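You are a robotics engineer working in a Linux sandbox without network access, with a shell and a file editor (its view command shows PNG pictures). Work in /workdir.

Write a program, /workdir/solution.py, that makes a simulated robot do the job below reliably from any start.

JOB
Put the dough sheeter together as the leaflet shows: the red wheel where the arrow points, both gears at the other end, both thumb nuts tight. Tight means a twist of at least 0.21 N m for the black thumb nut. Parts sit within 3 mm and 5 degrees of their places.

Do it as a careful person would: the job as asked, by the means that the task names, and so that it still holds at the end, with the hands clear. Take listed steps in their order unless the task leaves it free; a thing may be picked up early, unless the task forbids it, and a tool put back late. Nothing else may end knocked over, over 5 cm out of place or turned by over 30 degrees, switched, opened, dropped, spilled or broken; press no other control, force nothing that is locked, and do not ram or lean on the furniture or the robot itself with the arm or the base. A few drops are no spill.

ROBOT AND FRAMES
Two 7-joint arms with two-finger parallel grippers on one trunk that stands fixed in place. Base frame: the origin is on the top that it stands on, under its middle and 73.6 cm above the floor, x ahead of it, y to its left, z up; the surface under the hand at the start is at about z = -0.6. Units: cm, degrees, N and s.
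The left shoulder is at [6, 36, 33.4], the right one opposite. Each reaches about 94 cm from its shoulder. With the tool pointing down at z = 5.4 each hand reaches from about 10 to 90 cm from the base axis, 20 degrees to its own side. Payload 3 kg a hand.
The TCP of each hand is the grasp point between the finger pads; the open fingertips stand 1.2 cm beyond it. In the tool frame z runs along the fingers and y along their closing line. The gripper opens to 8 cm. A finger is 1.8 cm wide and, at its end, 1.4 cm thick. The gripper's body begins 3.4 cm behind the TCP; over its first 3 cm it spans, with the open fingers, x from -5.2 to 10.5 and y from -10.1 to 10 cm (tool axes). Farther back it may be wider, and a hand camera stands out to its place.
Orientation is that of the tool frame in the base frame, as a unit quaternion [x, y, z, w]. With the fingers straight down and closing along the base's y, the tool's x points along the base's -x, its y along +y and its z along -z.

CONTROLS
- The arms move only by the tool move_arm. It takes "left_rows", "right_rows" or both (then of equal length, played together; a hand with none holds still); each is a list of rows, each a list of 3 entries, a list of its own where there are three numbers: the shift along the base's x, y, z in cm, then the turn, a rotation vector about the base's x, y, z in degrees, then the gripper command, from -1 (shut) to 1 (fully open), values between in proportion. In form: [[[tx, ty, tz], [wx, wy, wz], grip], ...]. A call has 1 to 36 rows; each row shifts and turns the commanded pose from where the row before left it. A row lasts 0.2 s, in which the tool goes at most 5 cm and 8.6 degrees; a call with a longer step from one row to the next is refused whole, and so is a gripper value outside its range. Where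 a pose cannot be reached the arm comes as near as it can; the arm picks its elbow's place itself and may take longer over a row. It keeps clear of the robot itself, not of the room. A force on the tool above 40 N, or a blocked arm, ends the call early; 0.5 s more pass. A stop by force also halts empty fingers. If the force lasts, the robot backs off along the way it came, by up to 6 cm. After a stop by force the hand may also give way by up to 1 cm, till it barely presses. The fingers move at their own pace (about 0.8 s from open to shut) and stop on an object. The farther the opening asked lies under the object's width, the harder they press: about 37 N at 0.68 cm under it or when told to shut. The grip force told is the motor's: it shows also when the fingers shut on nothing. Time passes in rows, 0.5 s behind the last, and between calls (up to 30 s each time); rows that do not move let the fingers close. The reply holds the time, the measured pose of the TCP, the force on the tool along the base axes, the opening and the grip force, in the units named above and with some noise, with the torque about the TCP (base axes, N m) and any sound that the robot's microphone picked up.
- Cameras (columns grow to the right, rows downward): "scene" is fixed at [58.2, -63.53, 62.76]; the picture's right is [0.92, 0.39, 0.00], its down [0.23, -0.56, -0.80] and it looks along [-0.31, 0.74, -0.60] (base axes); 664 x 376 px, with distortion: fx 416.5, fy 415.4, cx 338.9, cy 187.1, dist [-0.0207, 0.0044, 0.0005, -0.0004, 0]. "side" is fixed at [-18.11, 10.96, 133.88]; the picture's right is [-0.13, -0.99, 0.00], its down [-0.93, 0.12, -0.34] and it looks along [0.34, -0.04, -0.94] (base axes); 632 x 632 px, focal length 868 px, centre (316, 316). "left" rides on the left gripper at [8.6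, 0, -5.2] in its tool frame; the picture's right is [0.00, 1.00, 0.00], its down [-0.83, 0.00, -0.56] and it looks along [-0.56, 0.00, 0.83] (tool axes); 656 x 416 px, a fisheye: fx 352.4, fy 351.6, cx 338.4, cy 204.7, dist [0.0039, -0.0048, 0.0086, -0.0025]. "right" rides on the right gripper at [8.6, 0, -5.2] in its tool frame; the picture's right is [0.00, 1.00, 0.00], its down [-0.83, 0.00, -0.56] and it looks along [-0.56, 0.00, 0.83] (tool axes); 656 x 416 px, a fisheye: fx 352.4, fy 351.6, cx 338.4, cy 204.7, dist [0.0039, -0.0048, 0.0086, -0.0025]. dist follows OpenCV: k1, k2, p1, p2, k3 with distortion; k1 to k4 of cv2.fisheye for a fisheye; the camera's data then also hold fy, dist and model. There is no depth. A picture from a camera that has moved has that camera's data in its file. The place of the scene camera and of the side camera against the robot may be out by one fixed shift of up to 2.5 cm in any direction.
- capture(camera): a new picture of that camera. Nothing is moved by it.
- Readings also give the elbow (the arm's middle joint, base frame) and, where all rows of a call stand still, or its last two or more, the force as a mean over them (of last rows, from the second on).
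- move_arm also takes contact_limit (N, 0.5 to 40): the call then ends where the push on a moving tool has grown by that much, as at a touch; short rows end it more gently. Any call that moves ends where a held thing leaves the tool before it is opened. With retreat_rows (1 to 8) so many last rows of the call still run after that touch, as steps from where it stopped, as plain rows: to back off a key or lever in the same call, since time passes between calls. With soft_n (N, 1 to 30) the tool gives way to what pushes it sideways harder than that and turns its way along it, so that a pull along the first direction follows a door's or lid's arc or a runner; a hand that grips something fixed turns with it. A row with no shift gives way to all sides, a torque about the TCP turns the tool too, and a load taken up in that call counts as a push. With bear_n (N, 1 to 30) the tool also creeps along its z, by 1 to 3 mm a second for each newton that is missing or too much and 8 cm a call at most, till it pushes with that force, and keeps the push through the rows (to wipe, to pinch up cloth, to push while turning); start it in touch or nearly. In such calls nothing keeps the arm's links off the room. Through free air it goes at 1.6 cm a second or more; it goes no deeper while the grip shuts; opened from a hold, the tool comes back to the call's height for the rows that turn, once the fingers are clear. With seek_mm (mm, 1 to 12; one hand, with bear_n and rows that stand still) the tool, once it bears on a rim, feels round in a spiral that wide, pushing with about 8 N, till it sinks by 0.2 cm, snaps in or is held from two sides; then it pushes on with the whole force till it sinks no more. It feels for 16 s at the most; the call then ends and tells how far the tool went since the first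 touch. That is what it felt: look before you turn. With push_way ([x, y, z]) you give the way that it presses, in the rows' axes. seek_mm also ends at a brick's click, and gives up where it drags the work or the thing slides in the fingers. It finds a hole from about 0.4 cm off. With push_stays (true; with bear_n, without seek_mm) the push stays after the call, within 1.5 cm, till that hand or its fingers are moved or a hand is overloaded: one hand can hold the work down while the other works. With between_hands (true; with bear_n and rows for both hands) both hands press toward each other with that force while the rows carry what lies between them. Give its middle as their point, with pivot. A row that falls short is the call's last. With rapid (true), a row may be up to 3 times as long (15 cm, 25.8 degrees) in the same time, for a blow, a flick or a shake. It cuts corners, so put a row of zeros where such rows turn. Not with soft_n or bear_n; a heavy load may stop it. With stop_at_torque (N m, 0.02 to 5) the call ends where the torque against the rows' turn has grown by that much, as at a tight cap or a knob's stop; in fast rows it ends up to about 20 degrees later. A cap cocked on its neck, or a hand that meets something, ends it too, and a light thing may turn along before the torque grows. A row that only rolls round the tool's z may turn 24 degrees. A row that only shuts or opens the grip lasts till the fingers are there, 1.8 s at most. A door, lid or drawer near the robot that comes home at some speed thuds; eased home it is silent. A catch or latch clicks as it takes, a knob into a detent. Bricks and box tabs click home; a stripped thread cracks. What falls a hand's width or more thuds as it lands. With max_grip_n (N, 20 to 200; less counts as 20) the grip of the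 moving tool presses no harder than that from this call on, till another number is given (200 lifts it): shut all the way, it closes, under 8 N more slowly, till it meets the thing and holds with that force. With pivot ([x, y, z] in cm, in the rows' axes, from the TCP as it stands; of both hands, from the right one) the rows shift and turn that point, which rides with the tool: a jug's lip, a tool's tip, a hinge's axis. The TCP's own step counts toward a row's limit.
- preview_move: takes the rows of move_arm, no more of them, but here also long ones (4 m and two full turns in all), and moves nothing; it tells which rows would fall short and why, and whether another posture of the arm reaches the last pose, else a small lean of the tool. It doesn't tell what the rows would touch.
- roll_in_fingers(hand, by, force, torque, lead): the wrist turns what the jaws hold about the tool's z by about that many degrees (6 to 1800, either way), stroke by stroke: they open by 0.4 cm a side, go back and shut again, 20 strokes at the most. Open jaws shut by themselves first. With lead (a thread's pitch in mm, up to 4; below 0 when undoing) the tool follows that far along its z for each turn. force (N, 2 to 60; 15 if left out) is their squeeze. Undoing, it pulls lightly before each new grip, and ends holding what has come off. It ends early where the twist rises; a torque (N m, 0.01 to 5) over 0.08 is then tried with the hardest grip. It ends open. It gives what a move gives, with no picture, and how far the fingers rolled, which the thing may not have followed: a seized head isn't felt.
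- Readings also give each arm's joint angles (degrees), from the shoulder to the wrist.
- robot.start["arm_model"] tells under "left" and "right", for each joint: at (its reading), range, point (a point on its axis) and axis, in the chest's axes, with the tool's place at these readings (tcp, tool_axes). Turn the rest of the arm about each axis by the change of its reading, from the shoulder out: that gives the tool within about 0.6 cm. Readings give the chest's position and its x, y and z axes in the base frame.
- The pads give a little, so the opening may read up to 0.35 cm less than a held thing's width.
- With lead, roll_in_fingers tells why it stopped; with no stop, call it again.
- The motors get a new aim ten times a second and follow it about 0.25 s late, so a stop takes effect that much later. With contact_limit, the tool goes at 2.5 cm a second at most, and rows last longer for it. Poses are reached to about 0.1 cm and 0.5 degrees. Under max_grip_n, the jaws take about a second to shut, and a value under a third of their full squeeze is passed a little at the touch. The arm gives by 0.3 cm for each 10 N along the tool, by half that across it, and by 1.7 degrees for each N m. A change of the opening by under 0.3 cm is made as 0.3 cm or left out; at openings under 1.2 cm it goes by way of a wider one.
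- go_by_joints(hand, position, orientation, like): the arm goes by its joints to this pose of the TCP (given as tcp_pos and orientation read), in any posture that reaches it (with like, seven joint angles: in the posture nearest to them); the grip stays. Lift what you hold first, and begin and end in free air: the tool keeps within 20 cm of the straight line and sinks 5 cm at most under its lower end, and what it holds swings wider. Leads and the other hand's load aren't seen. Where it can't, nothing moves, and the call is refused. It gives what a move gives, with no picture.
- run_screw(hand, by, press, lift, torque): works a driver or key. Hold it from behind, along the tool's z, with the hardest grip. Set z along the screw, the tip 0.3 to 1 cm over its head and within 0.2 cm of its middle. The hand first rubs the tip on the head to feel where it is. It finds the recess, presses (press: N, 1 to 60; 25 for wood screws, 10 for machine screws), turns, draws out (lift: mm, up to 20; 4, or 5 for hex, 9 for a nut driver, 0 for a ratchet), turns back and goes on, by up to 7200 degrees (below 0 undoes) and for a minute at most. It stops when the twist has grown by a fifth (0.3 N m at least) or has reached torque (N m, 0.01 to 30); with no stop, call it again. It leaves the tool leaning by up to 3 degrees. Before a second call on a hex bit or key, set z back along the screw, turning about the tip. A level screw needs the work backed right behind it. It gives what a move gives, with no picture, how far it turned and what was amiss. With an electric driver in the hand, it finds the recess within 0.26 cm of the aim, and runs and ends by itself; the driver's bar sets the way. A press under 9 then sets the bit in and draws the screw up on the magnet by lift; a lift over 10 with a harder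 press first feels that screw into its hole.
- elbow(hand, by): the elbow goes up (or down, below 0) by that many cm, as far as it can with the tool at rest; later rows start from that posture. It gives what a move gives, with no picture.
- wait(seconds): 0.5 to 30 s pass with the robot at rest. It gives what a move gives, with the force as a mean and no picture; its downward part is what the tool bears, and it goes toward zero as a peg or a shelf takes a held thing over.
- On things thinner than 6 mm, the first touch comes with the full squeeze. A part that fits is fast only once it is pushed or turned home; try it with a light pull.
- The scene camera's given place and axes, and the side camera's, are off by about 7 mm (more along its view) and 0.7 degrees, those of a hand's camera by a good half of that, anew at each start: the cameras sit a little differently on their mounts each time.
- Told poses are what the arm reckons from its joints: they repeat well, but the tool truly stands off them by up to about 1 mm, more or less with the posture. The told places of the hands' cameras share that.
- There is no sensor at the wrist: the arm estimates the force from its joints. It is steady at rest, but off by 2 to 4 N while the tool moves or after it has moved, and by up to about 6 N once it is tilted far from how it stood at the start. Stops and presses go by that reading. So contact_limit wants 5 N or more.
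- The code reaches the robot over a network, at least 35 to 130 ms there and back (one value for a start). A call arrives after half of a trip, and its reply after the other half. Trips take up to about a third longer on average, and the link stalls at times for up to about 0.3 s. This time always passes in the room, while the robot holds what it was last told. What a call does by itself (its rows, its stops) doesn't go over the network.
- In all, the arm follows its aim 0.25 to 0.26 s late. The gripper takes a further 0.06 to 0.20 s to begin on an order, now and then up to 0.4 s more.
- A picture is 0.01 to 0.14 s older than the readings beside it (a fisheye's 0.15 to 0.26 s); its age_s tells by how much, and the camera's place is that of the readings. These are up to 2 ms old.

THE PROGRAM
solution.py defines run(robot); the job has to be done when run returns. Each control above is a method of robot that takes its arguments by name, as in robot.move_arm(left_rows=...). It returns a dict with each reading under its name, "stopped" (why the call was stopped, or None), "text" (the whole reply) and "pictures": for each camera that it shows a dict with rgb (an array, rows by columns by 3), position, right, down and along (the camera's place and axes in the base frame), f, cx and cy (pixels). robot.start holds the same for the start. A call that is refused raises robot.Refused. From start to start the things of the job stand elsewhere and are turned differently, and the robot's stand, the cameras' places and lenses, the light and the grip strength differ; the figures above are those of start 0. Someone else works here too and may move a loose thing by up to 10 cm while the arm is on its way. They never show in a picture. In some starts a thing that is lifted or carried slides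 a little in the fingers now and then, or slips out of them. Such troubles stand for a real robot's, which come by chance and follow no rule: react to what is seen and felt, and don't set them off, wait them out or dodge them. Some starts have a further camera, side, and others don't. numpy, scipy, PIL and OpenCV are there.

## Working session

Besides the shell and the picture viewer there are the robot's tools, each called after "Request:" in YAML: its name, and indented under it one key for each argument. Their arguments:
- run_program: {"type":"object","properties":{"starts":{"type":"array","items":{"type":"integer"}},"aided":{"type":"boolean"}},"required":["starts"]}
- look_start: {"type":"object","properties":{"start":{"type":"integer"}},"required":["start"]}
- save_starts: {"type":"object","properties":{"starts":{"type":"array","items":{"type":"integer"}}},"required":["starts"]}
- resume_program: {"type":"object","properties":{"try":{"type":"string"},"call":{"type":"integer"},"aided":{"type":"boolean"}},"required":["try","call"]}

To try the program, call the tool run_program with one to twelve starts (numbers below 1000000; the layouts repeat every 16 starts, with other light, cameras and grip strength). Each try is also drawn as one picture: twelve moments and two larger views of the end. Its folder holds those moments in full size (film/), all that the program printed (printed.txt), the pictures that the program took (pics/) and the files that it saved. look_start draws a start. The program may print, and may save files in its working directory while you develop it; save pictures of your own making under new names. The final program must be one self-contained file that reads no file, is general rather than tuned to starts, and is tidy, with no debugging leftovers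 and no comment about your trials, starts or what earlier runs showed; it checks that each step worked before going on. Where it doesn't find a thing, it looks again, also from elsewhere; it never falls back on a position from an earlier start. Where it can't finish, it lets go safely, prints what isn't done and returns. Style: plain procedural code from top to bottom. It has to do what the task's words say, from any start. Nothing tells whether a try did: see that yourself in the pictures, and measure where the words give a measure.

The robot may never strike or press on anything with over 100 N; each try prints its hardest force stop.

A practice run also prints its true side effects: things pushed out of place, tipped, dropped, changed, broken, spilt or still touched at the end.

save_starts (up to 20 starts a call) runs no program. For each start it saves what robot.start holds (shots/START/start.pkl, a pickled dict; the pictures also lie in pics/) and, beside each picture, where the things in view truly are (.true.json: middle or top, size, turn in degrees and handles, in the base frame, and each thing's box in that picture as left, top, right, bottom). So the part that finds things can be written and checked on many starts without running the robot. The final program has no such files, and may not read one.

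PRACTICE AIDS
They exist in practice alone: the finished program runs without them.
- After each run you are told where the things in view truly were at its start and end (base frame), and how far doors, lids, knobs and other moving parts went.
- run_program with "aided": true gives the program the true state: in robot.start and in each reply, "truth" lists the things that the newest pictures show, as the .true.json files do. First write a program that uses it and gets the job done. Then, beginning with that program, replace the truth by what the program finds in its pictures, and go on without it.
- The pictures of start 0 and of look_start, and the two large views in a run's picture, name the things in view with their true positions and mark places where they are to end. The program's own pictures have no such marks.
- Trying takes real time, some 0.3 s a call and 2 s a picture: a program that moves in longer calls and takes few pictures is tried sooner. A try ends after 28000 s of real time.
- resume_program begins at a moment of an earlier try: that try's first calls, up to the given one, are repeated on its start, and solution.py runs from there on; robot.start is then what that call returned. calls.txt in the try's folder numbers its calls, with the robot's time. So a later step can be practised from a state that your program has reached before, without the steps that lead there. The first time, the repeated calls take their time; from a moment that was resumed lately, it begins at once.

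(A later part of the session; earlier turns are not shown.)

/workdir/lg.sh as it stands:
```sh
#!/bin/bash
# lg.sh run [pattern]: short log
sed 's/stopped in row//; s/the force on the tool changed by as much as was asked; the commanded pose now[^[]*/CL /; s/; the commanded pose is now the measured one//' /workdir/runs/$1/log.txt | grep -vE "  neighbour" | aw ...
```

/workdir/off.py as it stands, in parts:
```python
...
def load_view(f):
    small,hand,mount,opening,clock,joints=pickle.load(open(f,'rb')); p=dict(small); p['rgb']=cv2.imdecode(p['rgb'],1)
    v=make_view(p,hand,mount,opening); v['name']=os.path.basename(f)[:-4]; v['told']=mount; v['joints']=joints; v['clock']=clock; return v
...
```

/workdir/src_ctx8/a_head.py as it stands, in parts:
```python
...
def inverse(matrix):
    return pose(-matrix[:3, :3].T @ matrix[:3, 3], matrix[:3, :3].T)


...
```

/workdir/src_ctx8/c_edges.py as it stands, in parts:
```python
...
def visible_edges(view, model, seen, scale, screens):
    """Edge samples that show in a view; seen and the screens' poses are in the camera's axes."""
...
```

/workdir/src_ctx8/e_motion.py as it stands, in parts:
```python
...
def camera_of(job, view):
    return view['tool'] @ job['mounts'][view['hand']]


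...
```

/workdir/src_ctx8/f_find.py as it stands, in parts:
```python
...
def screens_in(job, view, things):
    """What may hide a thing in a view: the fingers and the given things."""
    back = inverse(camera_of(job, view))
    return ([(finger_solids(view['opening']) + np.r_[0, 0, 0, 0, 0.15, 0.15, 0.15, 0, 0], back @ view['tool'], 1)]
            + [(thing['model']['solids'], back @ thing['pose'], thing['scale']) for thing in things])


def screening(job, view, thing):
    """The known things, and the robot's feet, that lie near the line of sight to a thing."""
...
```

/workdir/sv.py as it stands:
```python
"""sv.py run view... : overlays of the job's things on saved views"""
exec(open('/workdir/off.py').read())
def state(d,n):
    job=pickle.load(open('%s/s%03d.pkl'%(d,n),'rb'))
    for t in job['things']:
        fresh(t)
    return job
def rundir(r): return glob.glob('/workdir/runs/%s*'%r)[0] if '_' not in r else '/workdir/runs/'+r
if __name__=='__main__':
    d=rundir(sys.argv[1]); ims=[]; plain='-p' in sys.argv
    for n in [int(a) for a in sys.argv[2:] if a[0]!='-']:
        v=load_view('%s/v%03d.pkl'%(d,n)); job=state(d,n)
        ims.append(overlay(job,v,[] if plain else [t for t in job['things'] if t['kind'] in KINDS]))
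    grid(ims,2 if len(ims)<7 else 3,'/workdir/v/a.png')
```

```bash
cd /workdir && export OMP_NUM_THREADS=1 && cat > t44.py <<'E'
import re,collections
exec(open('/workdir/sv.py').read().split("if __name__")[0])
def count(job,v,t,at):
    return len(visible_edges(v,t['model'],inverse(camera_of(job,v))@at,t['scale'],screens_in(job,v,screening(job,v,t)))['points'])
st=collections.defaultdict(list)
for d in sorted(glob.glob('/workdir/runs/026_*')):
    L=open(d+'/log.txt').read()
    for n,sh in re.findall(r'\] seat v(\d+) ([\d.]+)',L):
        n=int(n)
        if d.endswith('28') and n>140: continue
        v=load_view('%s/v%03d.pkl'%(d,n)); job=state(d,n); h=job['held']; t=h['thing']
        f=re.search(r'\] frame v%03d ([\d.]+)'%n,L)
        st[t['kind']].append((count(job,v,t,v['tool']@h['seat']),float(sh),d[-2:],n))
        if f: st['frame/'+t['kind']].append((count(job,v,job['frame'],job['frame']['pose']),float(f.group(1)),d[-2:],n))
for k,v in st.items(): v.sort(); print(k,len(v),'median',v[len(v)//2][0],v[:22])
E
python3 t44.py
```

```text
wheel roller 49 median 147 [(48, 0.73, '25', 61), (48, 0.75, '25', 55), (49, 0.82, '25', 54), (53, 0.48, '25', 35), (57, 0.44, '25', 42), (57, 0.46, '25', 36), (58, 0.48, '25', 43), (74, 0.76, '25', 62), (86, 0.71, '25', 53), (87, 0.42, '25', 34), (89, 0.59, '22', 33), (90, 0.56, '22', 32), (94, 0.64, '22', 31), (138, 0.5, '25', 100), (140, 0.46, '25', 81), (140, 0.47, '25', 80), (140, 0.48, '25', 73), (140, 0.5, '25', 74), (141, 0.49, '13', 36), (141, 0.5, '13', 35), (142, 0.51, '25', 99), (144, 0.53, '13', 34)]
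frame/wheel roller 34 median 88 [(0, 0.0, '13', 35), (0, 0.0, '22', 32), (0, 0.0, '25', 35), (0, 0.0, '25', 36), (0, 0.0, '25', 42), (0, 0.0, '25', 43), (0, 0.0, '25', 54), (0, 0.0, '25', 55), (0, 0.0, '25', 61), (18, 0.3, '22', 33), (19, 0.48, '25', 62), (36, 0.57, '26', 77), (56, 0.56, '26', 78), (67, 0.56, '25', 73), (69, 0.41, '13', 36), (70, 0.5, '16', 42), (84, 0.5, '25', 80), (88, 0.52, '25', 99), (102, 0.51, '25', 92), (108, 0.67, '18', 36), (110, 0.52, '25', 74), (126, 0.57, '16', 43)]
block 136 median 186 [(116, 0.27, '13', 97), (131, 0.25, '18', 45), (150, 0.64, '21', 75), (152, 0.67, '21', 76), (154, 0.47, '24', 54), (154, 0.54, '28', 73), (160, 0.52, '24', 52), (161, 0.51, '24', 53), (162, 0.55, '22', 51), (164, 0.33, 't4', 37), (165, 0.6, '25', 143), (166, 0.63, '21', 77), (166, 0.64, '28', 55), (167, 0.53, '21', 35), (167, 0.6, '25', 142), (167, 0.61, '28', 53), (168, 0.6, '21', 37), (168, 0.61, '21', 36), (168, 0.63, '16', 35), (172, 0.53, '25', 141), (172, 0.58, '24', 84), (172, 0.66, '28', 54)]
frame/block 80 median 686 [(130, 0.57, '25', 143), (193, 0.67, '25', 142), (253, 0.64, '21', 76), (305, 0.54, '21', 77), (385, 0.52, '24', 54), (408, 0.58, '24', 76), (410, 0.6, '22', 58), (414, 0.52, '24', 86), (425, 0.59, '21', 37), (481, 0.6, '24', 53), (507, 0.65, '24', 75), (514, 0.53, '26', 153), (519, 0.61, '28', 55), (519, 0.64, '21', 36), (523, 0.51, 't4', 94), (525, 0.64, '21', 67), (529, 0.5, '26', 113), (531, 0.52, 't4', 84), (540, 0.52, '25', 164), (541, 0.55, '22', 89), (543, 0.57, '22', 79), (548, 0.65, '28', 54)]
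plain roller 55 median 149 [(89, 0.64, '16', 141), (113, 0.62, '16', 134), (113, 0.65, '16', 133), (113, 0.65, '16', 140), (115, 0.68, '16', 132), (129, 0.55, 't4', 72), (130, 0.56, '25', 132), (130, 0.59, '25', 133), (131, 0.54, '16', 101), (131, 0.59, 't4', 73), (131, 0.63, 't4', 74), (134, 0.46, '26', 122), (134, 0.55, '26', 123), (135, 0.49, '26', 121), (137, 0.63, '18', 73), (137, 0.63, '18', 74), (138, 0.51, '24', 65), (138, 0.57, '18', 72), (138, 0.57, '24', 66), (139, 0.51, '25', 131), (140, 0.45, '16', 81), (140, 0.53, '24', 64)]
frame/plain roller 40 median 239 [(130, 0.58, '16', 179), (147, 0.54, '16', 80), (152, 0.57, '16', 73), (154, 0.55, '16', 153), (156, 0.52, '16', 160), (157, 0.43, '16', 133), (157, 0.49, '16', 140), (160, 0.54, '16', 93), (160, 0.62, '18', 73), (162, 0.43, '16', 134), (166, 0.51, '16', 100), (168, 0.59, '25', 132), (209, 0.51, '16', 154), (211, 0.51, '16', 180), (212, 0.45, '13', 67), (212, 0.54, '16', 113), (213, 0.48, '16', 120), (217, 0.51, '16', 94), (221, 0.52, '18', 74), (229, 0.49, '16', 74), (239, 0.5, '25', 133), (252, 0.57, '21', 56)]
bridge 40 median 146 [(107, 0.7, '24', 95), (107, 0.7, '24', 96), (108, 0.7, '24', 94), (117, 0.67, '22', 26), (130, 0.61, '26', 61), (131, 0.62, '26', 51), (131, 0.62, '26', 71), (131, 0.66, '26', 161), (132, 0.61, '26', 163), (132, 0.63, '26', 162), (132, 0.67, '26', 56), (135, 0.6, 't4', 107), (135, 0.6, 't4', 108), (135, 0.6, 't4', 109), (137, 0.6, '26', 40), (138, 0.55, '25', 173), (139, 0.5, '25', 174), (140, 0.6, '26', 35), (140, 0.63, '25', 172), (144, 0.73, '22', 105), (146, 0.64, '22', 106), (148, 0.68, '22', 107)]
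frame/bridge 20 median 93 [(0, 0.0, '24', 95), (0, 0.0, '24', 96), (0, 0.0, '26', 162), (0, 0.0, 't4', 108), (8, 0.63, '13', 122), (29, 0.54, 't4', 109), (34, 0.45, '26', 163), (42, 0.53, '16', 209), (58, 0.61, '16', 210), (82, 0.75, '28', 99), (93, 0.68, '28', 100), (96, 0.47, '13', 123), (99, 0.5, '18', 104), (120, 0.58, '18', 105), (123, 0.63, '22', 107), (125, 0.59, '25', 173), (139, 0.61, '22', 106), (146, 0.67, '21', 86), (147, 0.61, '21', 87), (222, 0.63, '25', 174)]
nut 66 median 91 [(84, 0.52, '25', 183), (84, 0.55, '25', 184), (84, 0.56, '25', 182), (84, 0.7, '22', 115), (87, 0.6, '25', 194), (87, 0.61, '16', 219), (87, 0.63, '16', 218), (87, 0.71, '18', 127), (88, 0.56, 't4', 117), (88, 0.57, 't4', 118), (88, 0.63, 't4', 119), (88, 0.72, '16', 236), (88, 0.74, '18', 126), (88, 0.74, '28', 121), (89, 0.62, '16', 220), (89, 0.62, '26', 174), (89, 0.64, '28', 108), (89, 0.65, '22', 117), (89, 0.67, '16', 237), (89, 0.67, '22', 116), (89, 0.69, '26', 186), (90, 0.38, '13', 133)]
frame/nut 40 median 461 [(151, 0.64, '22', 129), (157, 0.5, '26', 188), (162, 0.68, '22', 128), (164, 0.5, '25', 184), (170, 0.52, '26', 187), (185, 0.55, '21', 114), (193, 0.51, 't4', 137), (193, 0.56, '21', 113), (198, 0.63, '25', 196), (205, 0.64, '25', 195), (208, 0.54, '13', 135), (214, 0.52, 't4', 136), (225, 0.6, '18', 127), (238, 0.57, '18', 126), (251, 0.56, '25', 183), (276, 0.54, '13', 134), (424, 0.58, '28', 123), (449, 0.53, 't4', 119), (452, 0.55, '24', 128), (457, 0.62, '18', 115), (461, 0.59, '24', 127), (463, 0.58, '16', 238)]
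plate 88 median 241 [(0, 0.0, '13', 187), (0, 0.0, '21', 127), (0, 0.0, '24', 173), (0, 0.0, '25', 226), (0, 0.0, '25', 245), (0, 0.0, '25', 283), (0, 0.52, '24', 140), (0, 0.71, '28', 136), (0, 0.88, '25', 238), (0, 0.89, '25', 219), (0, 0.89, '25', 264), (0, 0.9, '25', 257), (1, 0.72, '16', 261), (1, 0.78, '26', 201), (1, 0.9, '25', 276), (5, 0.87, '16', 250), (6, 0.84, '18', 149), (9, 0.71, '22', 141), (12, 0.69, '24', 159), (20, 0.71, 't4', 149), (58, 0.72, '18', 161), (66, 0.67, '13', 175)]
frame/plate 62 median 136 [(0, 0.0, '13', 168), (0, 0.0, '13', 175), (0, 0.0, '13', 187), (0, 0.0, '16', 250), (0, 0.0, '16', 261), (0, 0.0, '18', 149), (0, 0.0, '18', 161), (0, 0.0, '21', 127), (0, 0.0, '22', 141), (0, 0.0, '24', 140), (0, 0.0, '24', 159), (0, 0.0, '24', 173), (0, 0.0, '25', 219), (0, 0.0, '25', 226), (0, 0.0, '25', 238), (0, 0.0, '25', 245), (0, 0.0, '25', 257), (0, 0.0, '25', 264), (0, 0.0, '25', 276), (0, 0.0, '25', 283), (0, 0.0, '26', 201), (0, 0.0, '28', 136)]
```

```bash
cd /workdir && ./lg.sh 026_start25 'checkpoint|plan|sound|drag|laid|take|push|seated|candidate|no route|still|inspect' 150 | cut -c1-150 | awk '{ if ($0 ~ /push/) {c++; if (c>1) next} else c=0; print}' | head -150
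```

```text
[  99   14] candidate wheel roller [ 23.24 -18.22   2.46] 0.39 3
[ 144   23] candidate plain roller [ 37.05 -15.52   4.11] 0.35 8
[ 170   29] candidate bridge [31.73 43.84  1.27] 0.45 4
[ 177   32] candidate plate [ 55.19 -20.78  -0.77] 0.52 1
[ 177   32] candidate plate [42.93 38.79 -0.64] 0.48 1
[ 184   35] candidate block [24.01 23.08  0.2 ] 0.56 3
[ 184   35] candidate block [15.6  16.82  0.31] 0.54 2
[ 184   35] candidate block [56.21 40.65  0.62] 0.49 6
[ 184   35] candidate block [19.09 35.37  1.43] 0.48 1
[ 231   52] candidate nut [22.31 28.32  0.91] 0.58 2
[ 231   52] candidate nut [41.31 26.5   0.02] 0.47 9
[ 231   52] candidate nut [  8.1  -27.51   0.68] 0.33 108
[ 249   54] == checkpoint 1 step 0 clock 105.4 MB 310
[ 252   56] == checkpoint 2 step 0 clock 108.0 MB 310
[ 260   56] inspect wheel roller ['v021', 'v022'] 0.55 [ 23.06 -18.01   2.52] [-0.18  0.21  0.06] [0.03 0.   1.  ]
[ 261   57] plan wheel roller left exact 7.2 tilt 7 [-0.76  0.    0.  ] 6.1 7.5 0
[ 265   57] still there v023 0.45 0.79 [0.1  0.01 0.02] 0.1
[ 268   57] still there v024 0.33 0.32 [0.04 0.06 0.  ] 0.1
[ 268   57] take left False [ 0.27 -0.    3.03]
[ 270   57] == checkpoint 3 step 0 clock 139.4 MB 310
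[ 276   58] inspect wheel roller ['v025', 'v026'] 0.46 [ 23.16 -18.11   2.5 ] [ 0.   -0.12 -0.04] [0.04 0.   1.  ]
[ 276   58] plan wheel roller right exact 13.9 tilt 19 [2.28 0.   0.  ] 6.1 7.5 0
[ 282   58] still there v027 0.48 0.8 [ 0.12 -0.18  0.01] 0.2
[ 285   58] still there v028 0.45 0.94 [-0.13 -0.03  0.01] 0.1
[ 287   58] take right True [ 0.06  0.01 -0.03]
[ 300   59] laid [ 52.   -29.     2.22] [0.06 0.01 0.19]
[ 303   59] == checkpoint 4 step 0 clock 188.2 MB 310
[ 310   59] inspect wheel roller ['v030', 'v031'] 0.49 [ 52.51 -28.39   2.06] [ 0.51  0.61 -0.16] [ 0.09 -0.    1.  ]
[ 310   60] plan wheel roller right exact 6.6 tilt 0 [0.76 0.   0.  ] 6.1 7.5 0
[ 316   60] still there v032 0.42 0.57 [0.06 0.17 0.03] 0.3
[ 319   60] still there v033 0.36 0.44 [0.   0.13 0.01] 0.2
[ 321   60] take right True [0.03 0.08 0.01]
[ 351   60]   ! push_home glide right  12 (right hand): CL [31.38  8.71  4.82] off [-0.    0.09  0.81] 0.6 F [1.5, 2.5, -1.7] w 4.0
[ 509   61] laid [ 52.   -29.     2.21] [ 0.06 -0.01  0.13]
[ 512   61] == checkpoint 5 step 0 clock 397.6 MB 310
[ 517   61] inspect wheel roller ['v049', 'v050'] 0.54 [ 52.07 -29.49   1.99] [ 0.07 -0.49 -0.22] [ 0.09 -0.    1.  ]
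[ 517   62] plan wheel roller right exact 10.6 tilt 0 [0.76 0.   0.  ] 6.1 7.5 0
[ 521   62] still there v051 0.4 0.57 [0.04 0.16 0.01] 0.1
[ 524   62] still there v052 0.36 0.48 [-0.    0.07  0.  ] 0.1
[ 526   62] take right True [0.03 0.02 0.03]
[ 554   62]   ! push_home glide right  11 (right hand): CL [31.36  8.74  4.78] off [-0.01  0.02  0.74] 0.4 F [-1.2, -0.4, -1.4] w 4.0
[ 744   63] laid [ 52.   -29.     2.21] [ 0.02 -0.04  0.24]
[ 748   63] == checkpoint 6 step 0 clock 624.6 MB 310
[ 755   64] inspect wheel roller ['v068', 'v069'] 0.46 [ 51.99 -28.97   1.98] [-0.01  0.03 -0.23] [ 0.09 -0.    1.  ]
[ 756   64] plan wheel roller left exact 7.5 tilt 10 [-0.76  0.    0.  ] 6.1 7.5 0
[ 763   65] still there v070 0.41 0.76 [-0.02 -0.13  0.03] 0.5
[ 766   65] still there v071 0.32 0.38 [-0.07  0.08  0.  ] 0.1
[ 769   65] take left True [0.04 0.03 0.01]
[ 802   65]   ! push_home glide left  12 (left hand): CL [31.31 10.02  4.64] off [-0.07  0.04  0.48] 0.4 F [-0.1, -0.6, -1.2] w 4.0
[ 946   67] laid [ 52.   -29.     2.21] [-0.04  0.02  0.15]
[ 950   67] == checkpoint 7 step 0 clock 830.9 MB 310
[ 959   68] inspect wheel roller ['v087', 'v088'] 0.56 [ 52.07 -28.96   1.98] [ 0.07  0.04 -0.23] [ 0.09 -0.    1.  ]
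[ 959   68] plan wheel roller left exact 11.5 tilt 10 [-0.76  0.    0.  ] 6.1 7.5 0
[ 967   69] still there v089 0.5 0.77 [-0.11 -0.21  0.02] 0.1
[ 970   69] still there v090 0.31 0.39 [-0.02  0.09  0.01] 0.2
[ 972   69] take left True [ 0.05 -0.06 -0.01]
[1004   69]   ! push_home glide left  12 (left hand): CL [31.4   9.96  4.69] off [0.06 0.04 0.46] 0.4 F [-0.5, -1.3, -3.9] w 4.03
[1114   70] seated ['v102', 'v103'] 0.44 [-0.07 -0.07  0.2 ] 0.34
[1121   71] seated ['v102', 'v103', 'v104', 'v105'] 0.35 [-0.05 -0.09  0.17] 0.29
[1122   71] seated? 0.35 [-0.05 -0.09  0.17] 0.29
[1123   71] == checkpoint 8 step 1 clock 1028.8 MB 310
[1135   72] inspect block ['v106', 'v107'] 0.56 [23.97 22.95  0.54] [-0.03 -0.13  0.34] [0. 0. 1.]
[1138   75] plan block right exact 12.3 tilt 10 [ 0.   -0.59  0.76] 4.3 10.5 0
[1144   75] still there v108 0.62 1.0 [ 0.21 -0.05 -0.  ] 0.2
[1147   75] still there v109 0.53 1.0 [-0.09  0.06  0.01] 0.3
[1150   75] take right True [ 0.02  0.07 -0.05]
[1177   75] push (0, 0) [-0.07 -0.08  2.35] [-6.4, -2.3, 3.2] [0.0, -0.2, 0.39] v113
[1189   76] seated ['v114', 'v115'] 0.58 [ 0.   -0.04 -0.02] 0.05
[1189   76] == checkpoint 9 step 2 clock 1110.9 MB 310
[1195   77] inspect block ['v116', 'v117'] 0.61 [15.66 16.92  0.41] [0.06 0.09 0.1 ] [0. 0. 1.]
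[1197   78] plan block right exact 8.5 tilt 0 [0.   0.   0.85] 4.3 7.5 0
[1200   78] still there v118 0.58 1.0 [-0.04 -0.02  0.  ] 0.6
[1203   78] still there v119 0.55 1.0 [-0.04  0.06  0.01] 0.3
[1206   78] take right True [-0.02  0.07  0.01]
[1231   78] push (0, 0) [-0.04  0.03  3.93] [-0.3, -0.5, 2.5] [-0.36, -0.17, 0.11] v123
[1238   78] seated ['v124', 'v125'] 0.51 [-0.05  0.11 -0.09] 0.18
[1239   78] == checkpoint 10 step 3 clock 1166.0 MB 310
[1249   80] inspect plain roller ['v126', 'v127', 'v128'] 0.34 [ 36.84 -15.46   4.21] [-0.2   0.06  0.1 ] [ 0.01 -0.    1.  ]
[1250   81] plan plain roller left exact 3.8 tilt 0 [-0.76  0.    0.  ] 6.1 7.5 0
[1254   81] still there v129 0.55 0.62 [-0.06  0.03  0.01] 0.2
[1257   81] still there v130 0.42 0.57 [ 0.01 -0.02  0.02] 0.1
[1259   81] take left True [ 0.02 -0.   -0.02]
[1283   81]   ! push_home glide left  26 (left hand): CL [31.36 10.06  9.02] off [0.   0.03 0.3 ] 0.4 F [-0.4, -0.4, -2.2] w 4.0
[1291   81] seated ['v135', 'v136'] 0.54 [0.05 0.01 0.11] 0.13
[1292   81] == checkpoint 11 step 4 clock 1230.9 MB 310
[1302   82] inspect block ['v137', 'v138'] 0.56 [19.07 35.35  1.32] [-0.02 -0.03 -0.11] [ 0. -0.  1.]
[1302   83] plan block right exact 21.6 tilt 30 [-0.    0.19  1.22] 4.3 19.5 0
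[1305   83] still there v139 0.0 None [0. 0. 0.] 0.0
[1310   83] still there v140 0.44 1.0 [-0.06 -0.08  0.01] 1.3
[1312   83] take right True [0.04 0.   0.1 ]
[1336   83] push (0, 0) [ 0.01 -0.03  1.01] [-0.5, -2.4, 1.7] [-0.15, -0.25, 0.29] v144
[1343   84] seated ['v145', 'v146'] 0.57 [ 0.04 -0.03 -0.13] 0.16
[1344   84] == checkpoint 12 step 5 clock 1296.5 MB 310
[1352   84] inspect block ['v147', 'v148'] 0.52 [56.39 40.33  0.39] [ 0.18 -0.33 -0.23] [-0.  0.  1.]
[1352   85] plan block left exact 8.3 tilt 0 [0.   0.   1.15] 4.3 15.0 0
[1356   85] still there v149 0.59 1.0 [ 0.04  0.14 -0.  ] 0.7
[1361   85] still there v150 0.08 0.0 [-0.49 -0.01  0.  ] 0.1
[1361   85] take left False [-0.06  0.05  2.95]
[1364   85] == checkpoint 13 step 5 clock 1329.4 MB 310
[1377   86] inspect block ['v151', 'v152', 'v153'] 0 [56.42 40.47  0.39] [0. 0. 0.] [-0.  0.  1.]
[1389   88] candidate block [49.8  46.25  0.31] 0.42 16
[1390   88] == checkpoint 14 step 5 clock 1365.4 MB 310
[1396   89] inspect block ['v158', 'v159'] 0.59 [49.88 46.12  0.27] [ 0.08 -0.13 -0.04] [0. 0. 1.]
[1396   89] plan block left exact 6.7 tilt 0 [0.   0.   1.15] 4.3 7.5 0
[1399   89] still there v160 0.62 1.0 [-0.04  0.07  0.  ] 0.3
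[1402   89] still there v161 0.57 1.0 [ 0.02 -0.08  0.01] 0.1
[1404   89] take left True [ 0.07 -0.03 -0.01]
[1430   90] push (0, 0) [0.05 0.03 0.57] [0.7, -1.3, 0.5] [0.27, 0.1, -0.15] v165
[1439   90] seated ['v166', 'v167'] 0.44 [-0.02 -0.02 -0.17] 0.21
[1440   90] == checkpoint 15 step 6 clock 1419.9 MB 310
[1448   90] inspect bridge ['v168', 'v169'] 0.6 [31.75 43.58  1.03] [ 0.02 -0.26 -0.24] [ 0. -0.  1.]
[1450   92] plan bridge left exact 9.7 tilt 20 [0.31 0.   2.62] 3.4 7.5 0
[1456   92] still there v170 0.52 1.0 [0.06 0.1  0.01] 0.2
[1458   92] still there v171 0.38 1.0 [-0.01  0.08  0.01] 0.1
[1461   92] take left True [-0.03 -0.01  0.13]
[1491   93] push (0, 0) [-0.   -0.11  0.02] [-1.0, -2.2, 5.5] [0.57, 0.09, -0.08] v175
[1497   93] seated ['v176', 'v177'] 0.57 [-0.11 -0.19 -0.03] 0.25
[1498   93] == checkpoint 16 step 7 clock 1480.8 MB 310
[1507   94] inspect nut ['v178', 'v179'] 0.62 [22.37 28.16  1.09] [ 0.06 -0.16  0.18] [-0. -0.  1.]
[1508   94] plan nut right exact 5.5 tilt 0 [0.   0.   0.85] 4.9 7.5 0
[1514   95] still there v180 0.59 0.97 [-0.    0.21  0.  ] 0.1
[1517   95] still there v181 0.4 0.99 [-0.03  0.13  0.01] 0.1
[1519   95] take right True [-0.02  0.02  0.15]
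[1712   96] seated ['v188', 'v189'] 0.51 [ 0.1  -0.06 -0.02] 0.14
[1713   96] == checkpoint 17 step 8 clock 1716.5 MB 310
[1720   97] inspect nut ['v190', 'v191'] 0.58 [41.21 25.97 -0.01] [-0.09 -0.53 -0.03] [-0.  0.  1.]
[1720   97] plan nut right exact 6.4 tilt 0 [0.   0.   1.15] 4.9 7.5 0
[1725   97] still there v192 0.55 0.99 [0.03 0.11 0.  ] 0.1
[1728   97] still there v193 0.4 1.0 [0.11 0.   0.01] 0.2
[1730   97] take right True [-0.1   0.04  0.01]
[1942   98] seated ['v201', 'v202'] 0.57 [-0.02  0.06 -0.08] 0.15
[1942   98] == checkpoint 18 step 9 clock 1985.0 MB 310
[1948   99] inspect plate ['v203', 'v204'] 0.61 [42.93 38.61 -0.72] [ 0.   -0.17 -0.08] [0. 0. 1.]
[1949   99] plan plate left exact 7.8 tilt 10 [ 5.49 -0.16  2.51] 2.5 7.5 0
[1952   99] still there v205 0.71 0.64 [ 0.04 -0.01 -0.02] 0.1
[1955   99] still there v206 0.69 0.27 [ 0.04 -0.    0.01] 0.1
[1957   99] take left True [-0.07 -0.03 -0.01]
[1981  100]   ! push_home glide left  8 (left hand): CL [25.77  3.32  8.6 ] off [-0.05 -0.07  0.49] 0.3 F [-1.4, -0.4, 0.9] w 0.43
[1989  100] seated ['v211', 'v212'] 0.6 [-0.01 -0.03  0.06] 0.14
[1989  100] == checkpoint 19 step 10 clock 2042.0 MB 310
[1996  101] inspect plate ['v213', 'v214'] 0.67 [ 54.91 -20.52  -0.81] [-0.28  0.25 -0.04] [ 0. -0.  1.]
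[1996  101] plan plate right exact 7.1 tilt 10 [5.49 0.16 2.51] 2.5 7.5 0
[2002  101] still there v215 0.6 0.99 [-0.16 -0.06  0.04] 0.4
[2005  101] still there v216 0.54 0.96 [0.03 0.05 0.01] 0.2
[2007  101] take right True [ 0.03 -0.06 -0.06]
[2032  102]   ! push_home glide right  6 (right hand): CL [38.74  4.75  9.2 ] off [0.14 0.07 1.02] 0.8 F [-0.4, -1.6, 1.4] w 0.43
[2108  103] laid [ 52.   -21.    -0.82] [0.1  0.04 0.31]
[2110  103] == checkpoint 20 step 10 clock 2160.0 MB 310
[2117  104] inspect plate ['v232', 'v233'] 0.62 [ 52.18 -21.05  -0.79] [ 0.18 -0.05  0.03] [-0.  0.  1.]
[2117  104] plan plate right exact 7.1 tilt 10 [5.49 0.16 2.51] 2.5 7.5 0
```

```bash
cd /workdir && grep -h "\] near" runs/026_*/log.txt | cut -c1-200; ./lg.sh 026_start25 . 170 | awk '/checkpoint 4 /{f=1} /checkpoint 5 /{f=0} /checkpoint 7 /{f=1} /checkpoint 8 /{f=0} f' | grep -v "push_home glide"; python3 sv.py 026_start25 34 35 36 37 93 94
```

```text
[  80    9] near [34.69  1.07 -0.37] -92.0426239735311 0.9141852384011145 [array([ 0.49, -0.3 ,  0.17]), array([0.01, 0.01, 0.73])]
[  75    9] near [33.07  0.39 -0.35] -90.86057001097157 1.0016856313813087 [array([ 0.1 , -0.57,  0.09]), array([0.26, 0.14, 0.  ])]
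[  82    9] near [35.29 -6.44 -0.51] -89.95627930640187 0.987756724106706 [array([-0.35, -0.32,  0.15]), array([ 0.3 , -0.22, -0.46])]
[  76    9] near [35.65  5.72 -0.07] -86.25993456222214 0.9416115319991534 [array([ 0.11,  0.07, -0.59]), array([ 0.01, -0.63,  0.31])]
[  79    9] near [36.29  9.08 -0.89] 84.10553865161066 1.0459751801953487 [array([-0.11, -0.22,  0.44]), array([-0.23,  0.25,  0.88])]
[  79    9] near [32.32  3.89 -0.67] -95.1711289235753 1.0172150200724794 [array([-0.35, -0.25, -0.38]), array([ 0.21, -0.08,  1.66])]
[  73    9] near [31.45  9.45 -0.82] -84.05204194041897 1.0130570048006278 [array([-0.32, -0.35, -0.1 ]), array([-0.01, -0.04,  0.11])]
[  76   10] near [33.72 15.66 -0.85] -93.91592879223643 1.0615363229501278 [array([-0.27, -0.03, -0.56]), array([ 0.48, -0.1 , -0.54])]
[  81    9] near [35.52 -2.96 -0.45] -85.32249016447973 0.9484370565598115 [array([ 0.31, -0.27,  0.4 ]), array([ 0.31,  0.36, -0.43])]
[  84   13] near [35.93 -1.56 -0.7 ] -85.1172402397403 0.9732512492168977 [array([-0.03,  0.16, -0.07]), array([ 0.01, -0.27,  0.09])]
[ 303   59] == checkpoint 4 step 0 clock 188.2 MB 310
[ 310   59] inspect wheel roller ['v030', 'v031'] 0.49 [ 52.51 -28.39   2.06] [ 0.51  0.61 -0.16] [ 0.09 -0.    1.  ]
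[ 310   60] plan wheel roller right exact 6.6 tilt 0 [0.76 0.   0.  ] 6.1 7.5 0
[ 316   60] still there v032 0.42 0.57 [0.06 0.17 0.03] 0.3
[ 319   60] still there v033 0.36 0.44 [0.   0.13 0.01] 0.2
[ 321   60] take right True [0.03 0.08 0.01]
[ 322   60] closed 4.0 4.05 [1.4, 1.0, 2.3] 43.3
[ 326   60] lifted 4.0 [-2.7, -1.4, -3.1] [-0.17, -0.12, 0.12]
[ 327   60] seat doubtful 0.31
[ 327   60] seat v034 0.42 [-0.25 -0.19 -0.37] [-0.05 -1.54  1.09]
[ 330   60] put in wheel roller height 16.5 entry 8.79 short 0 tilt 3 [ 59.99   2.99   0.   135.86   2.84  38.32 -39.25]
[ 331   60] seat v035 0.48 [ 0.04  0.02 -0.01] [-0.01 -0.24 -0.4 ]
[ 331   60] frame v035 0.0 [ 0. -0.  0.] [-0. -0.  0.]
[ 337   60] seat v036 0.46 [ 0.04  0.01 -0.01] [-0.01  0.09 -0.29]
[ 337   60] frame v036 0.0 [ 0. -0.  0.] [-0. -0.  0.]
[ 352   60] push (0, 0) [0.01 0.15 0.52] [1.5, 2.5, -1.7] [0.09, 0.45, -0.04] v037
[ 369   60] push (0, 0.12) [0.05 0.13 0.53] [-1.8, 2.6, -3.3] [-0.37, 0.05, 0.07] v038
[ 386   60] push (0, -0.12) [-0.05  0.1   0.52] [-0.5, -1.9, -0.6] [0.11, -0.05, 0.04] v039
[ 403   60] push (0.12, 0) [0.01 0.09 0.56] [-1.1, 1.4, 0.5] [-0.25, 0.16, -0.05] v040
[ 419   61] push (-0.12, 0) [0.   0.08 0.57] [-1.2, 2.9, -1.4] [-0.5, 0.04, 0.05] v041
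[ 427   61] seat v042 0.44 [-0.03  0.03  0.08] [-0.04  0.37 -0.53]
[ 427   61] frame v042 0.0 [ 0. -0.  0.] [-0. -0.  0.]
[ 433   61] seat v043 0.48 [-0.03  0.01  0.03] [-0.    0.06 -0.03]
[ 433   61] frame v043 0.0 [ 0. -0.  0.] [-0. -0.  0.]
[ 449   61] push (0, 0) [-0.06  0.15  0.42] [-0.3, 0.6, -2.1] [-0.13, 0.08, 0.22] v044
[ 458   61] push (0, 0.12) [ 0.07 -0.2   8.34] [-1.3, -1.1, -1.8] [-0.33, 0.18, 0.09] v045
[ 472   61] push (0, -0.12) [-0.04  0.17  0.41] [0.6, 1.1, -0.8] [0.07, 0.21, 0.25] v046
[ 481   61] push (0.12, 0) [ 0.07 -0.24  8.27] [1.3, -0.3, -3.1] [-0.17, 0.24, 0.22] v047
[ 494   61] push (-0.12, 0) [-0.05  0.16  0.44] [-0.7, 3.7, -1.4] [-0.29, 0.2, 0.41] v048
[ 509   61]   ! creep glide right  10 (right hand): CL [ 52.83 -29.59   2.14] off [ 0.06 -0.01  0.43] 0.4 F [-0.6, -2.8, 0.2] w 4.0
[ 509   61] laid [ 52.   -29.     2.21] [ 0.06 -0.01  0.13]
[ 950   67] == checkpoint 7 step 0 clock 830.9 MB 310
[ 959   68] inspect wheel roller ['v087', 'v088'] 0.56 [ 52.07 -28.96   1.98] [ 0.07  0.04 -0.23] [ 0.09 -0.    1.  ]
[ 959   68] plan wheel roller left exact 11.5 tilt 10 [-0.76  0.    0.  ] 6.1 7.5 0
[ 967   69] still there v089 0.5 0.77 [-0.11 -0.21  0.02] 0.1
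[ 970   69] still there v090 0.31 0.39 [-0.02  0.09  0.01] 0.2
[ 972   69] take left True [ 0.05 -0.06 -0.01]
[ 974   69] closed 4.03 4.05 [-0.9, 1.7, -0.5] 42.9
[ 977   69] lifted 4.03 [-0.4, -0.4, -4.2] [0.06, 0.11, 0.0]
[ 978   69] seat v091 0.39 [ 0.03 -0.05 -0.32] [-0.04 -0.47 -0.35]
[ 983   69] put in wheel roller height 16.5 entry 8.79 short 0 tilt 4 [ 44.97 -21.96   0.   163.24   4.45  35.4  -43.  ]
[ 984   69] seat v092 0.41 [ 0.    0.   -0.02] [0.   0.05 0.06]
[ 984   69] frame v092 0.51 [ 0.04 -0.08 -0.01] [-0.   -0.    0.13]
[ 990   69] seat v093 0.47 [ 0.02 -0.04  0.03] [0.02 0.59 0.44]
[ 990   69] frame v093 0.53 [ 0.1  -0.08  0.  ] [-0.04 -0.06  0.29]
[1005   69] push (0, 0) [ 0.03 -0.01  0.32] [-0.5, -1.3, -3.9] [0.47, 0.14, -0.08] v094
[1021   69] push (0, 0.12) [ 0.02 -0.02  0.27] [-3.7, -1.0, -3.4] [0.14, 0.0, -0.34] v095
[1037   69] push (0, -0.12) [-0.03 -0.01  0.29] [0.1, -0.6, -3.7] [0.3, -0.13, -0.05] v096
[1055   69] push (0.12, 0) [-0.02 -0.08  0.29] [1.6, 2.1, 0.6] [-0.3, 0.04, -0.4] v097
[1071   69] push (-0.12, 0) [-0.03  0.05  0.29] [3.1, -2.0, -3.3] [0.2, -0.02, -0.26] v098
[1079   69] seat v099 0.51 [ 0.01 -0.02 -0.02] [-0.02 -0.53 -0.14]
[1079   69] frame v099 0.52 [ 0.02 -0.08 -0.02] [ 0.    0.   -0.02]
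[1084   70] seat v100 0.5 [0.02 0.03 0.02] [-0.02  0.29 -0.38]
[1084   70] frame v100 0.49 [ 0.1  -0.08  0.03] [-0.07 -0.02  0.2 ]
[1098   70] push (0, 0) [-0.03 -0.03  0.23] [0.1, -0.7, -2.5] [0.24, 0.17, 0.01] v101
[1114   70] seated ['v102', 'v103'] 0.44 [-0.07 -0.07  0.2 ] 0.34
[1121   71] seated ['v102', 'v103', 'v104', 'v105'] 0.35 [-0.05 -0.09  0.17] 0.29
[1122   71] seated? 0.35 [-0.05 -0.09  0.17] 0.29
```

View /workdir/v/a.png

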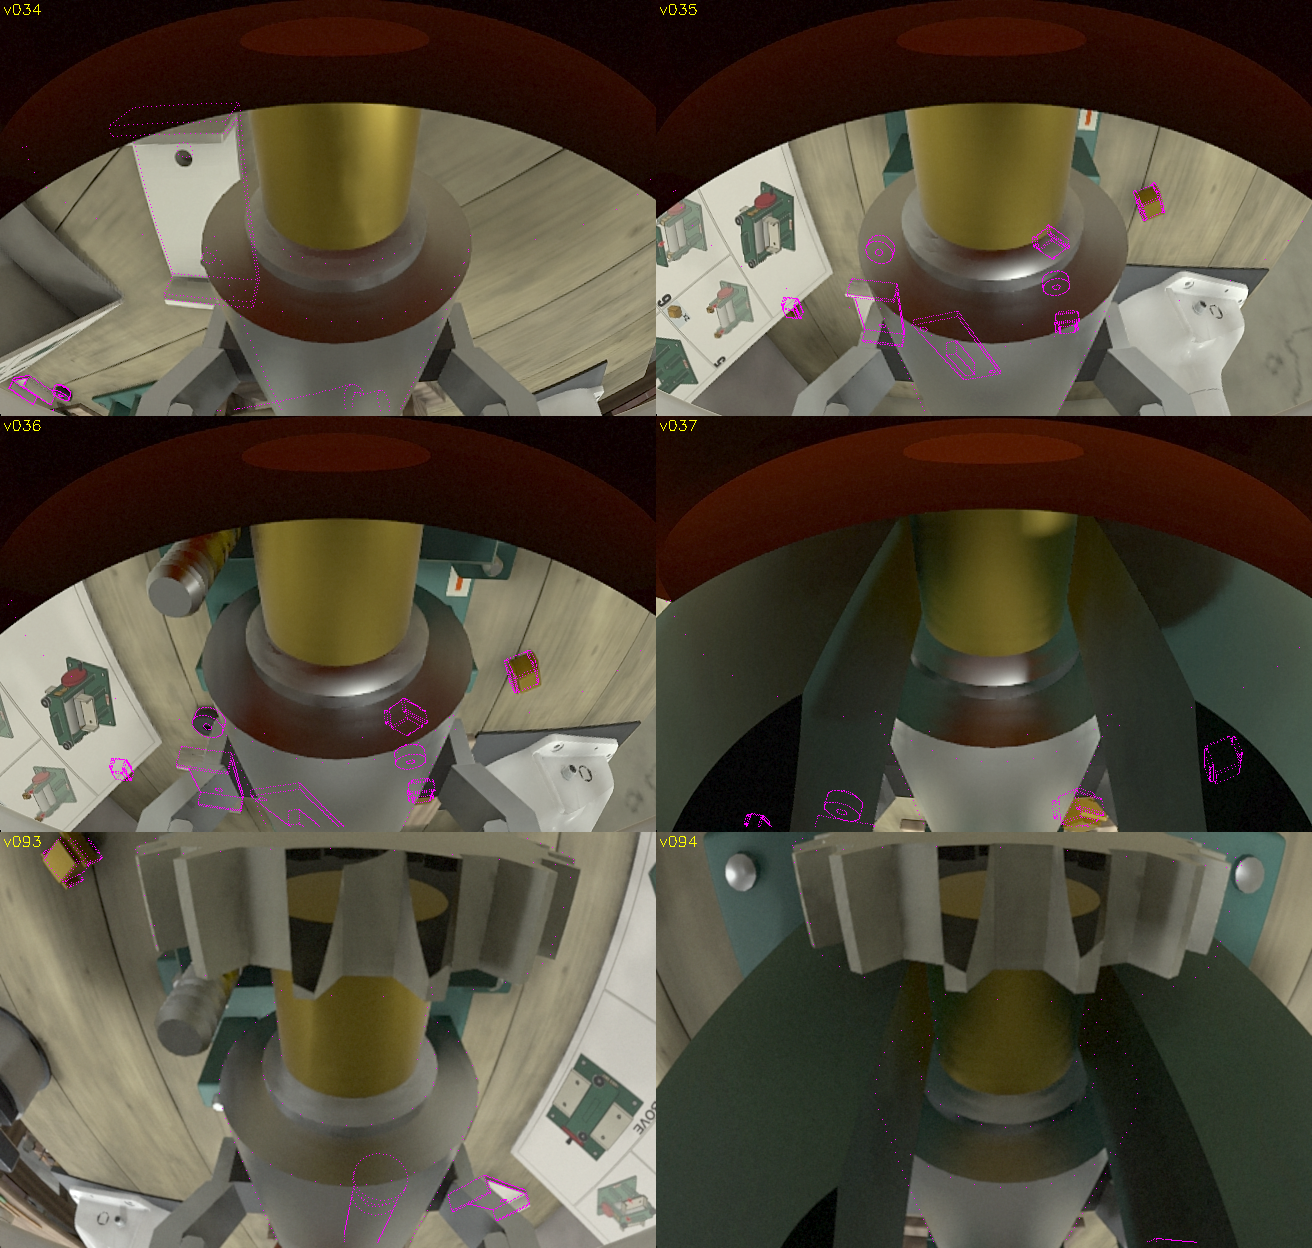

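```bash
cd /workdir && cat src/b_models.py; sed -n 1,60p src/g_room.py
```

```text
# ---------------------------------------------------------------- shapes
# A solid is a row: kind, middle, half sizes, and how much x and y taper upwards. The sheeter's parts are given at a nominal
# size; the one scale that they share is measured on the frame.

BOX, ROD_X, ROD_Z, HOLE = range(4)
SIGNS = (-1, 1)


def box(middle, half, taper=(0, 0)):
    return [BOX, *middle, *half, *taper]


def rod_x(start, end, radius, z=0.0):
    return [ROD_X, (start + end) / 2, 0, z, (end - start) / 2, radius, radius, 0, 0]


def rod_z(x, y, foot, top, radius, kind=ROD_Z):
    return [kind, x, y, (foot + top) / 2, radius, radius, (top - foot) / 2, 0, 0]


def pillar(x, y, foot, top, half_x, half_y, taper=(0, 0)):
    return box((x, y, (foot + top) / 2), (half_x, half_y, (top - foot) / 2), taper)


def bevelled(x, half, height, taper):
    """A box whose top and foot are drawn in over a height."""
    flat = half[2] - height
    return [pillar(x, 0, -flat, flat, *half[:2]), pillar(x, 0, flat, half[2], *half[:2], taper),
            pillar(x, 0, -half[2], -flat, *np.subtract(half[:2], taper), np.negative(taper))]


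def model(solids, spacing):
    return {'solids': np.array(solids, float), 'spacing': spacing}


def parts_board(half_length, half_width):
    return model([pillar(0, 0, 0, 1.0, half_length, half_width)]
                 + [pillar(a * 4.95, half_width - 4.8, 1.0, 1.85, 0.6, 3.1) for a in SIGNS], 0.4)


# The frame's x runs along the rollers towards the wheel, z = 0 is the table.
UPRIGHT_X, STUD_Y, PIN_X, PIN_Y = 7.27, 2.07, 3.53, 6.05
BASE_TOP, SLOT_FLOOR, PIN_POST_TOP, PIN_TOP, UPRIGHT_TOP, STUD_TOP = 0.78, 4.42, 6.76, 7.42, 13.02, 15.1
BRIDGE_THICKNESS = 0.78
CORNERS = [(a, b) for a in SIGNS for b in SIGNS]
ROLLER = [rod_x(-5.98, 5.98, 2.01), rod_x(-6.22, 6.22, 1.31), rod_x(-9.48, -8.64, 2.18)]
MODELS = {
    'frame': model(
        [pillar(0, 0, 0, BASE_TOP, 10.0, 8.5)]
        + [pillar(a * UPRIGHT_X, 0, BASE_TOP, SLOT_FLOOR, 0.79, 1.06) for a in SIGNS]
        + [rod_z(a * UPRIGHT_X, a * STUD_Y, UPRIGHT_TOP, STUD_TOP, 0.39) for a in SIGNS]
        + [pillar(a * UPRIGHT_X, b * 2.085, BASE_TOP, 12.7, 0.79, 1.025) for a, b in CORNERS]
        + [pillar(a * UPRIGHT_X, b * 2.085, 12.7, UPRIGHT_TOP, 0.79, 1.025, (0.18, 0.18)) for a, b in CORNERS]
        + [pillar(a * PIN_X, b * PIN_Y, BASE_TOP, PIN_POST_TOP, 0.84, 1.15) for a, b in CORNERS]
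        + [rod_z(a * PIN_X, b * PIN_Y, PIN_POST_TOP, PIN_TOP, 0.3) for a, b in CORNERS]
        + [rod_z(a * 8.55, b * 7.07, BASE_TOP, 0.92, 0.51) for a, b in CORNERS], 0.5),
    'wheel roller': model(ROLLER + [rod_x(-8.64, 8.68, 1.0), rod_x(8.68, 9.88, 3.43)], 0.3),
    'plain roller': model(ROLLER + [rod_x(-8.64, 8.06, 1.0)], 0.3),
    'block': model(bevelled(0, (0.85, 1.01, 1.1), 0.14, (0, 0.12))
                   + [solid for a in SIGNS for solid in bevelled(a * 0.995, (0.14, 1.4, 0.67), 0.16, (0.045, 0))], 0.25),
    'bridge': model([pillar(0, 0, 0, BRIDGE_THICKNESS, 8.52, 2.94), pillar(0, 0, BRIDGE_THICKNESS, 2.68, 3.36, 0.69)]
                    + [rod_z(a * UPRIGHT_X, a * STUD_Y, 0, BRIDGE_THICKNESS, 0.45, HOLE) for a in SIGNS], 0.3),
    'nut': model([rod_z(0, 0, -0.35, 0.72, 1.43), rod_z(0, 0, -0.75, -0.35, 0.9),
                  rod_z(0, 0, -0.75, 0.72, 0.39, HOLE)], 0.15),
    'plate': model([pillar(0, 0, 0, 0.58, 5.16, 2.83)] + [pillar(a * 5.415, 0, 0, 2.35, 0.255, 2.83) for a in SIGNS]
                   + [rod_z(a * PIN_X, 0, 0, 0.58, 0.42, HOLE) for a in SIGNS], 0.25),
    'rest': model([pillar(0, 0, 0, 1.0, 9.62, 8.01)] + [pillar(a * 7.3, b * 4.56, 1.0, 3.95, 0.58, 1.9) for a, b in CORNERS]
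                  + [pillar(a * 7.3, b * 4.56 + c * 1.5, 3.95, 5.15, 0.58, 0.4) for a, b in CORNERS for c in SIGNS], 0.4),
}
STANDS = ('frame', 'board', 'rest')
SHEET = model([box((0, 0, -0.1), (20.45, 15.3, 0.1))], 1.0)
LEAFLET = model([box((0, 0, -7), (20.9, 15.6, 7))], 0.8)
LEAFLET_LEAN = 57.5
WHEEL_SWEEP = np.array([rod_x(8.85, 9.7, 3.58), rod_x(9.9, 12.3, 3.2)])

# The hand in the tool's axes, and the robot's fixed parts in the base frame.
CAMERA_AXES = turn(Y, -34.23) @ turn(Z, 90)
NOMINAL_MOUNT = pose((8.55, 0, -5.1), CAMERA_AXES)
HAND_BODY = [
    (pose(), np.array([pillar(0, 0, -5.2, -3.4, 1.9, 10.05), pillar(0, 0, -7.4, -5.2, 2.55, 10.2),
                       pillar(0, 0, -10.8, -7.4, 3.15, 10.4), pillar(0, 0, -14.6, -10.8, 2.4, 10.2),
                       pillar(-4.1, 0, -8.6, -4.45, 1.1, 1.65), rod_z(0, 0, -19, -10.7, 4.5)])),
    (pose((9.1, 0, -6.45), CAMERA_AXES), np.array([box((0, 0, 0), (1.3, 1.3, 1.35))])),
    (pose((5.7, 0, -8.4), turn(Y, -29)), np.array([box((0, 0, 0), (3.6, 0.55, 0.6))]))]
ROBOT_FIXED = [
    (pose(), np.array([rod_z(0, 0, -1, 6, 5.1), pillar(-2.3, 0, 6, 11.5, 10.1, 2.8)]
                      + [pillar(3, a * 36, -1, 0, 13, 10) for a in SIGNS]
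                      + [pillar(-1.5, a * 36, 0, 9, 8.2, 9.4) for a in SIGNS]
                      + [rod_z(6, a * 36, 0, 14, 7.3) for a in SIGNS])),
    (pose((0.3, 0, 11), turn(Y, -11.5)), np.array([rod_z(0, 0, 0, 75, 2.0), pillar(1, 0, 70, 90, 8, 8)]))]
# The robot keeps its hands this far from the arms' feet.
KEEP_CLEAR = [(pose(), np.array([rod_z(6, a * 36, *zone) for a in SIGNS for zone in ((0, 4.5, 8.9), (4.5, 18, 10.25))]))]


def finger_solids(opening):
    return np.array([pillar(0, a * (opening / 2 + (inner + outer) / 2), back, tip, half, (outer - inner) / 2)
                     for a in SIGNS for back, tip, inner, outer, half in (
                         (-0.2, 1.2, 0, 1.42, 0.9), (-1.4, -0.2, 0, 1.95, 0.95), (-3.4, -1.4, 0.2, 2.6, 1.05))])


def surface_points(solids, spacing):
    """Points all over the solids' faces."""
    found = []
    for solid in solids[solids[:, 0] != HOLE]:
        lines = [np.linspace(-1, 1, int(np.ceil(2 * half / spacing)) + 1) for half in solid[4:7]]
        spots = np.stack(np.meshgrid(*lines, indexing='ij'), -1).reshape(-1, 3)
        spots = spots[np.abs(spots).max(1) == 1]
        if solid[0] != BOX:
            across = [1, 2] if solid[0] == ROD_X else [0, 1]
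            spots[:, across] = unit(spots[:, across]) * np.abs(spots[:, across]).max(1, keepdims=True)
        found.append(solid_points(solid[None], np.zeros(len(spots), int), spots))
    points = np.concatenate(found)
    return points[inside_distance(solids, points) > -0.02]




# ---------------------------------------------------------------- the frame and the room

def find_frame(job):
    """Finds the frame in the first pictures; tells whether its edges fit."""
    views, best = job['views'], (0, None, None, None)
    green = from_above(job, views, ['green'], 0.4, [])
    (_, place, yaw), = map_peaks(green, [('green', 0, 9.5, 8, 0.5)], range(-180, 0, 6), 1, 10)
    frame = job['frame'] = make_thing('frame', pose((*place, -0.4), turn(Z, yaw)), 1.0)
    job['things'] = [frame]
    near = best_views(job, views, frame, 12)
    poses = [frame['pose'] @ pose(axes=turn(Z, quarter + off)) for quarter in (0, 90) for off in range(-9, 10, 3)]
    for scale in (0.94, 1.0, 1.06, 0.88, 1.12):
        frame['scale'], job['mounts'] = scale, dict(job['told mounts'])
        frame['pose'], = best_poses(job, near[:6], frame, poses, (2, 2, 0.75), 1)
        share = calibrate(job, near, (12, 8, 5, 4, 3, 2))
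        if share > best[0]:
            best = share, frame['pose'], frame['scale'], job['mounts']
        if share > 0.48:
            break
    _, frame['pose'], frame['scale'], job['mounts'] = best
    return best[0] > 0.36


def table_height(job):
    return job['frame']['pose'][2, 3]


def on_table(job, margin):
    """Which cells of the maps lie within the walls."""
    return (job['bounds'][1:, 3] - GRID @ job['bounds'][1:, :2].T).min(-1) > margin


def find_walls(job, wood):
    """Takes each edge of the table, but the robot's own, for a wall."""
    bounds = [[0, 0, -1, -table_height(job)]]
    for bearing, nearest in ((0, 62), (90, 40), (-90, 40)):
        best = 0, None, None
        for angle in bearing + np.arange(-15, 15.1, 0.5):
            normal = turn(Z, angle)[:, 0]
            offsets = np.maximum(GRID @ normal[:2], 0).ravel()
            profile = np.bincount((offsets / CELL).astype(int), wood.ravel())
            step = np.convolve(profile, np.r_[-np.ones(6), np.ones(6)], 'same')
            step[:int(nearest / CELL)] = step[-20:] = 0
            if step.max() > best[0]:
                best = step.max(), normal, step.argmax() * CELL
        bounds.append([*best[1], max(best[2], 36 * abs(best[1][1]) + 15)])
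    job['bounds'] = np.array(bounds)


def find_leaflet(job, wood):
    """The leaflet hides the wood behind the frame and leans away from the robot."""
    bare = (1 - wood) * on_table(job, 1) * (GRID[..., 0] > job['frame']['pose'][0, 3] + 8)
    best = 0, None
    patches = [('bare', 4, 4, 20.5, 0.4), ('wood', -2, 1.5, 20.5, 0)]
    for _, place, yaw in map_peaks({'bare': bare, 'wood': wood}, patches, range(-30, 31, 3), 4, 3):
        for scale in (0.96, 1.0, 1.04):
            poses = [pose((*place, table_height(job)), turn(Z, yaw + off - 90) @ turn(X, LEAFLET_LEAN))
                     @ pose((0, 15.3 * scale, 0)) for off in range(-6, 7, 2)]
```

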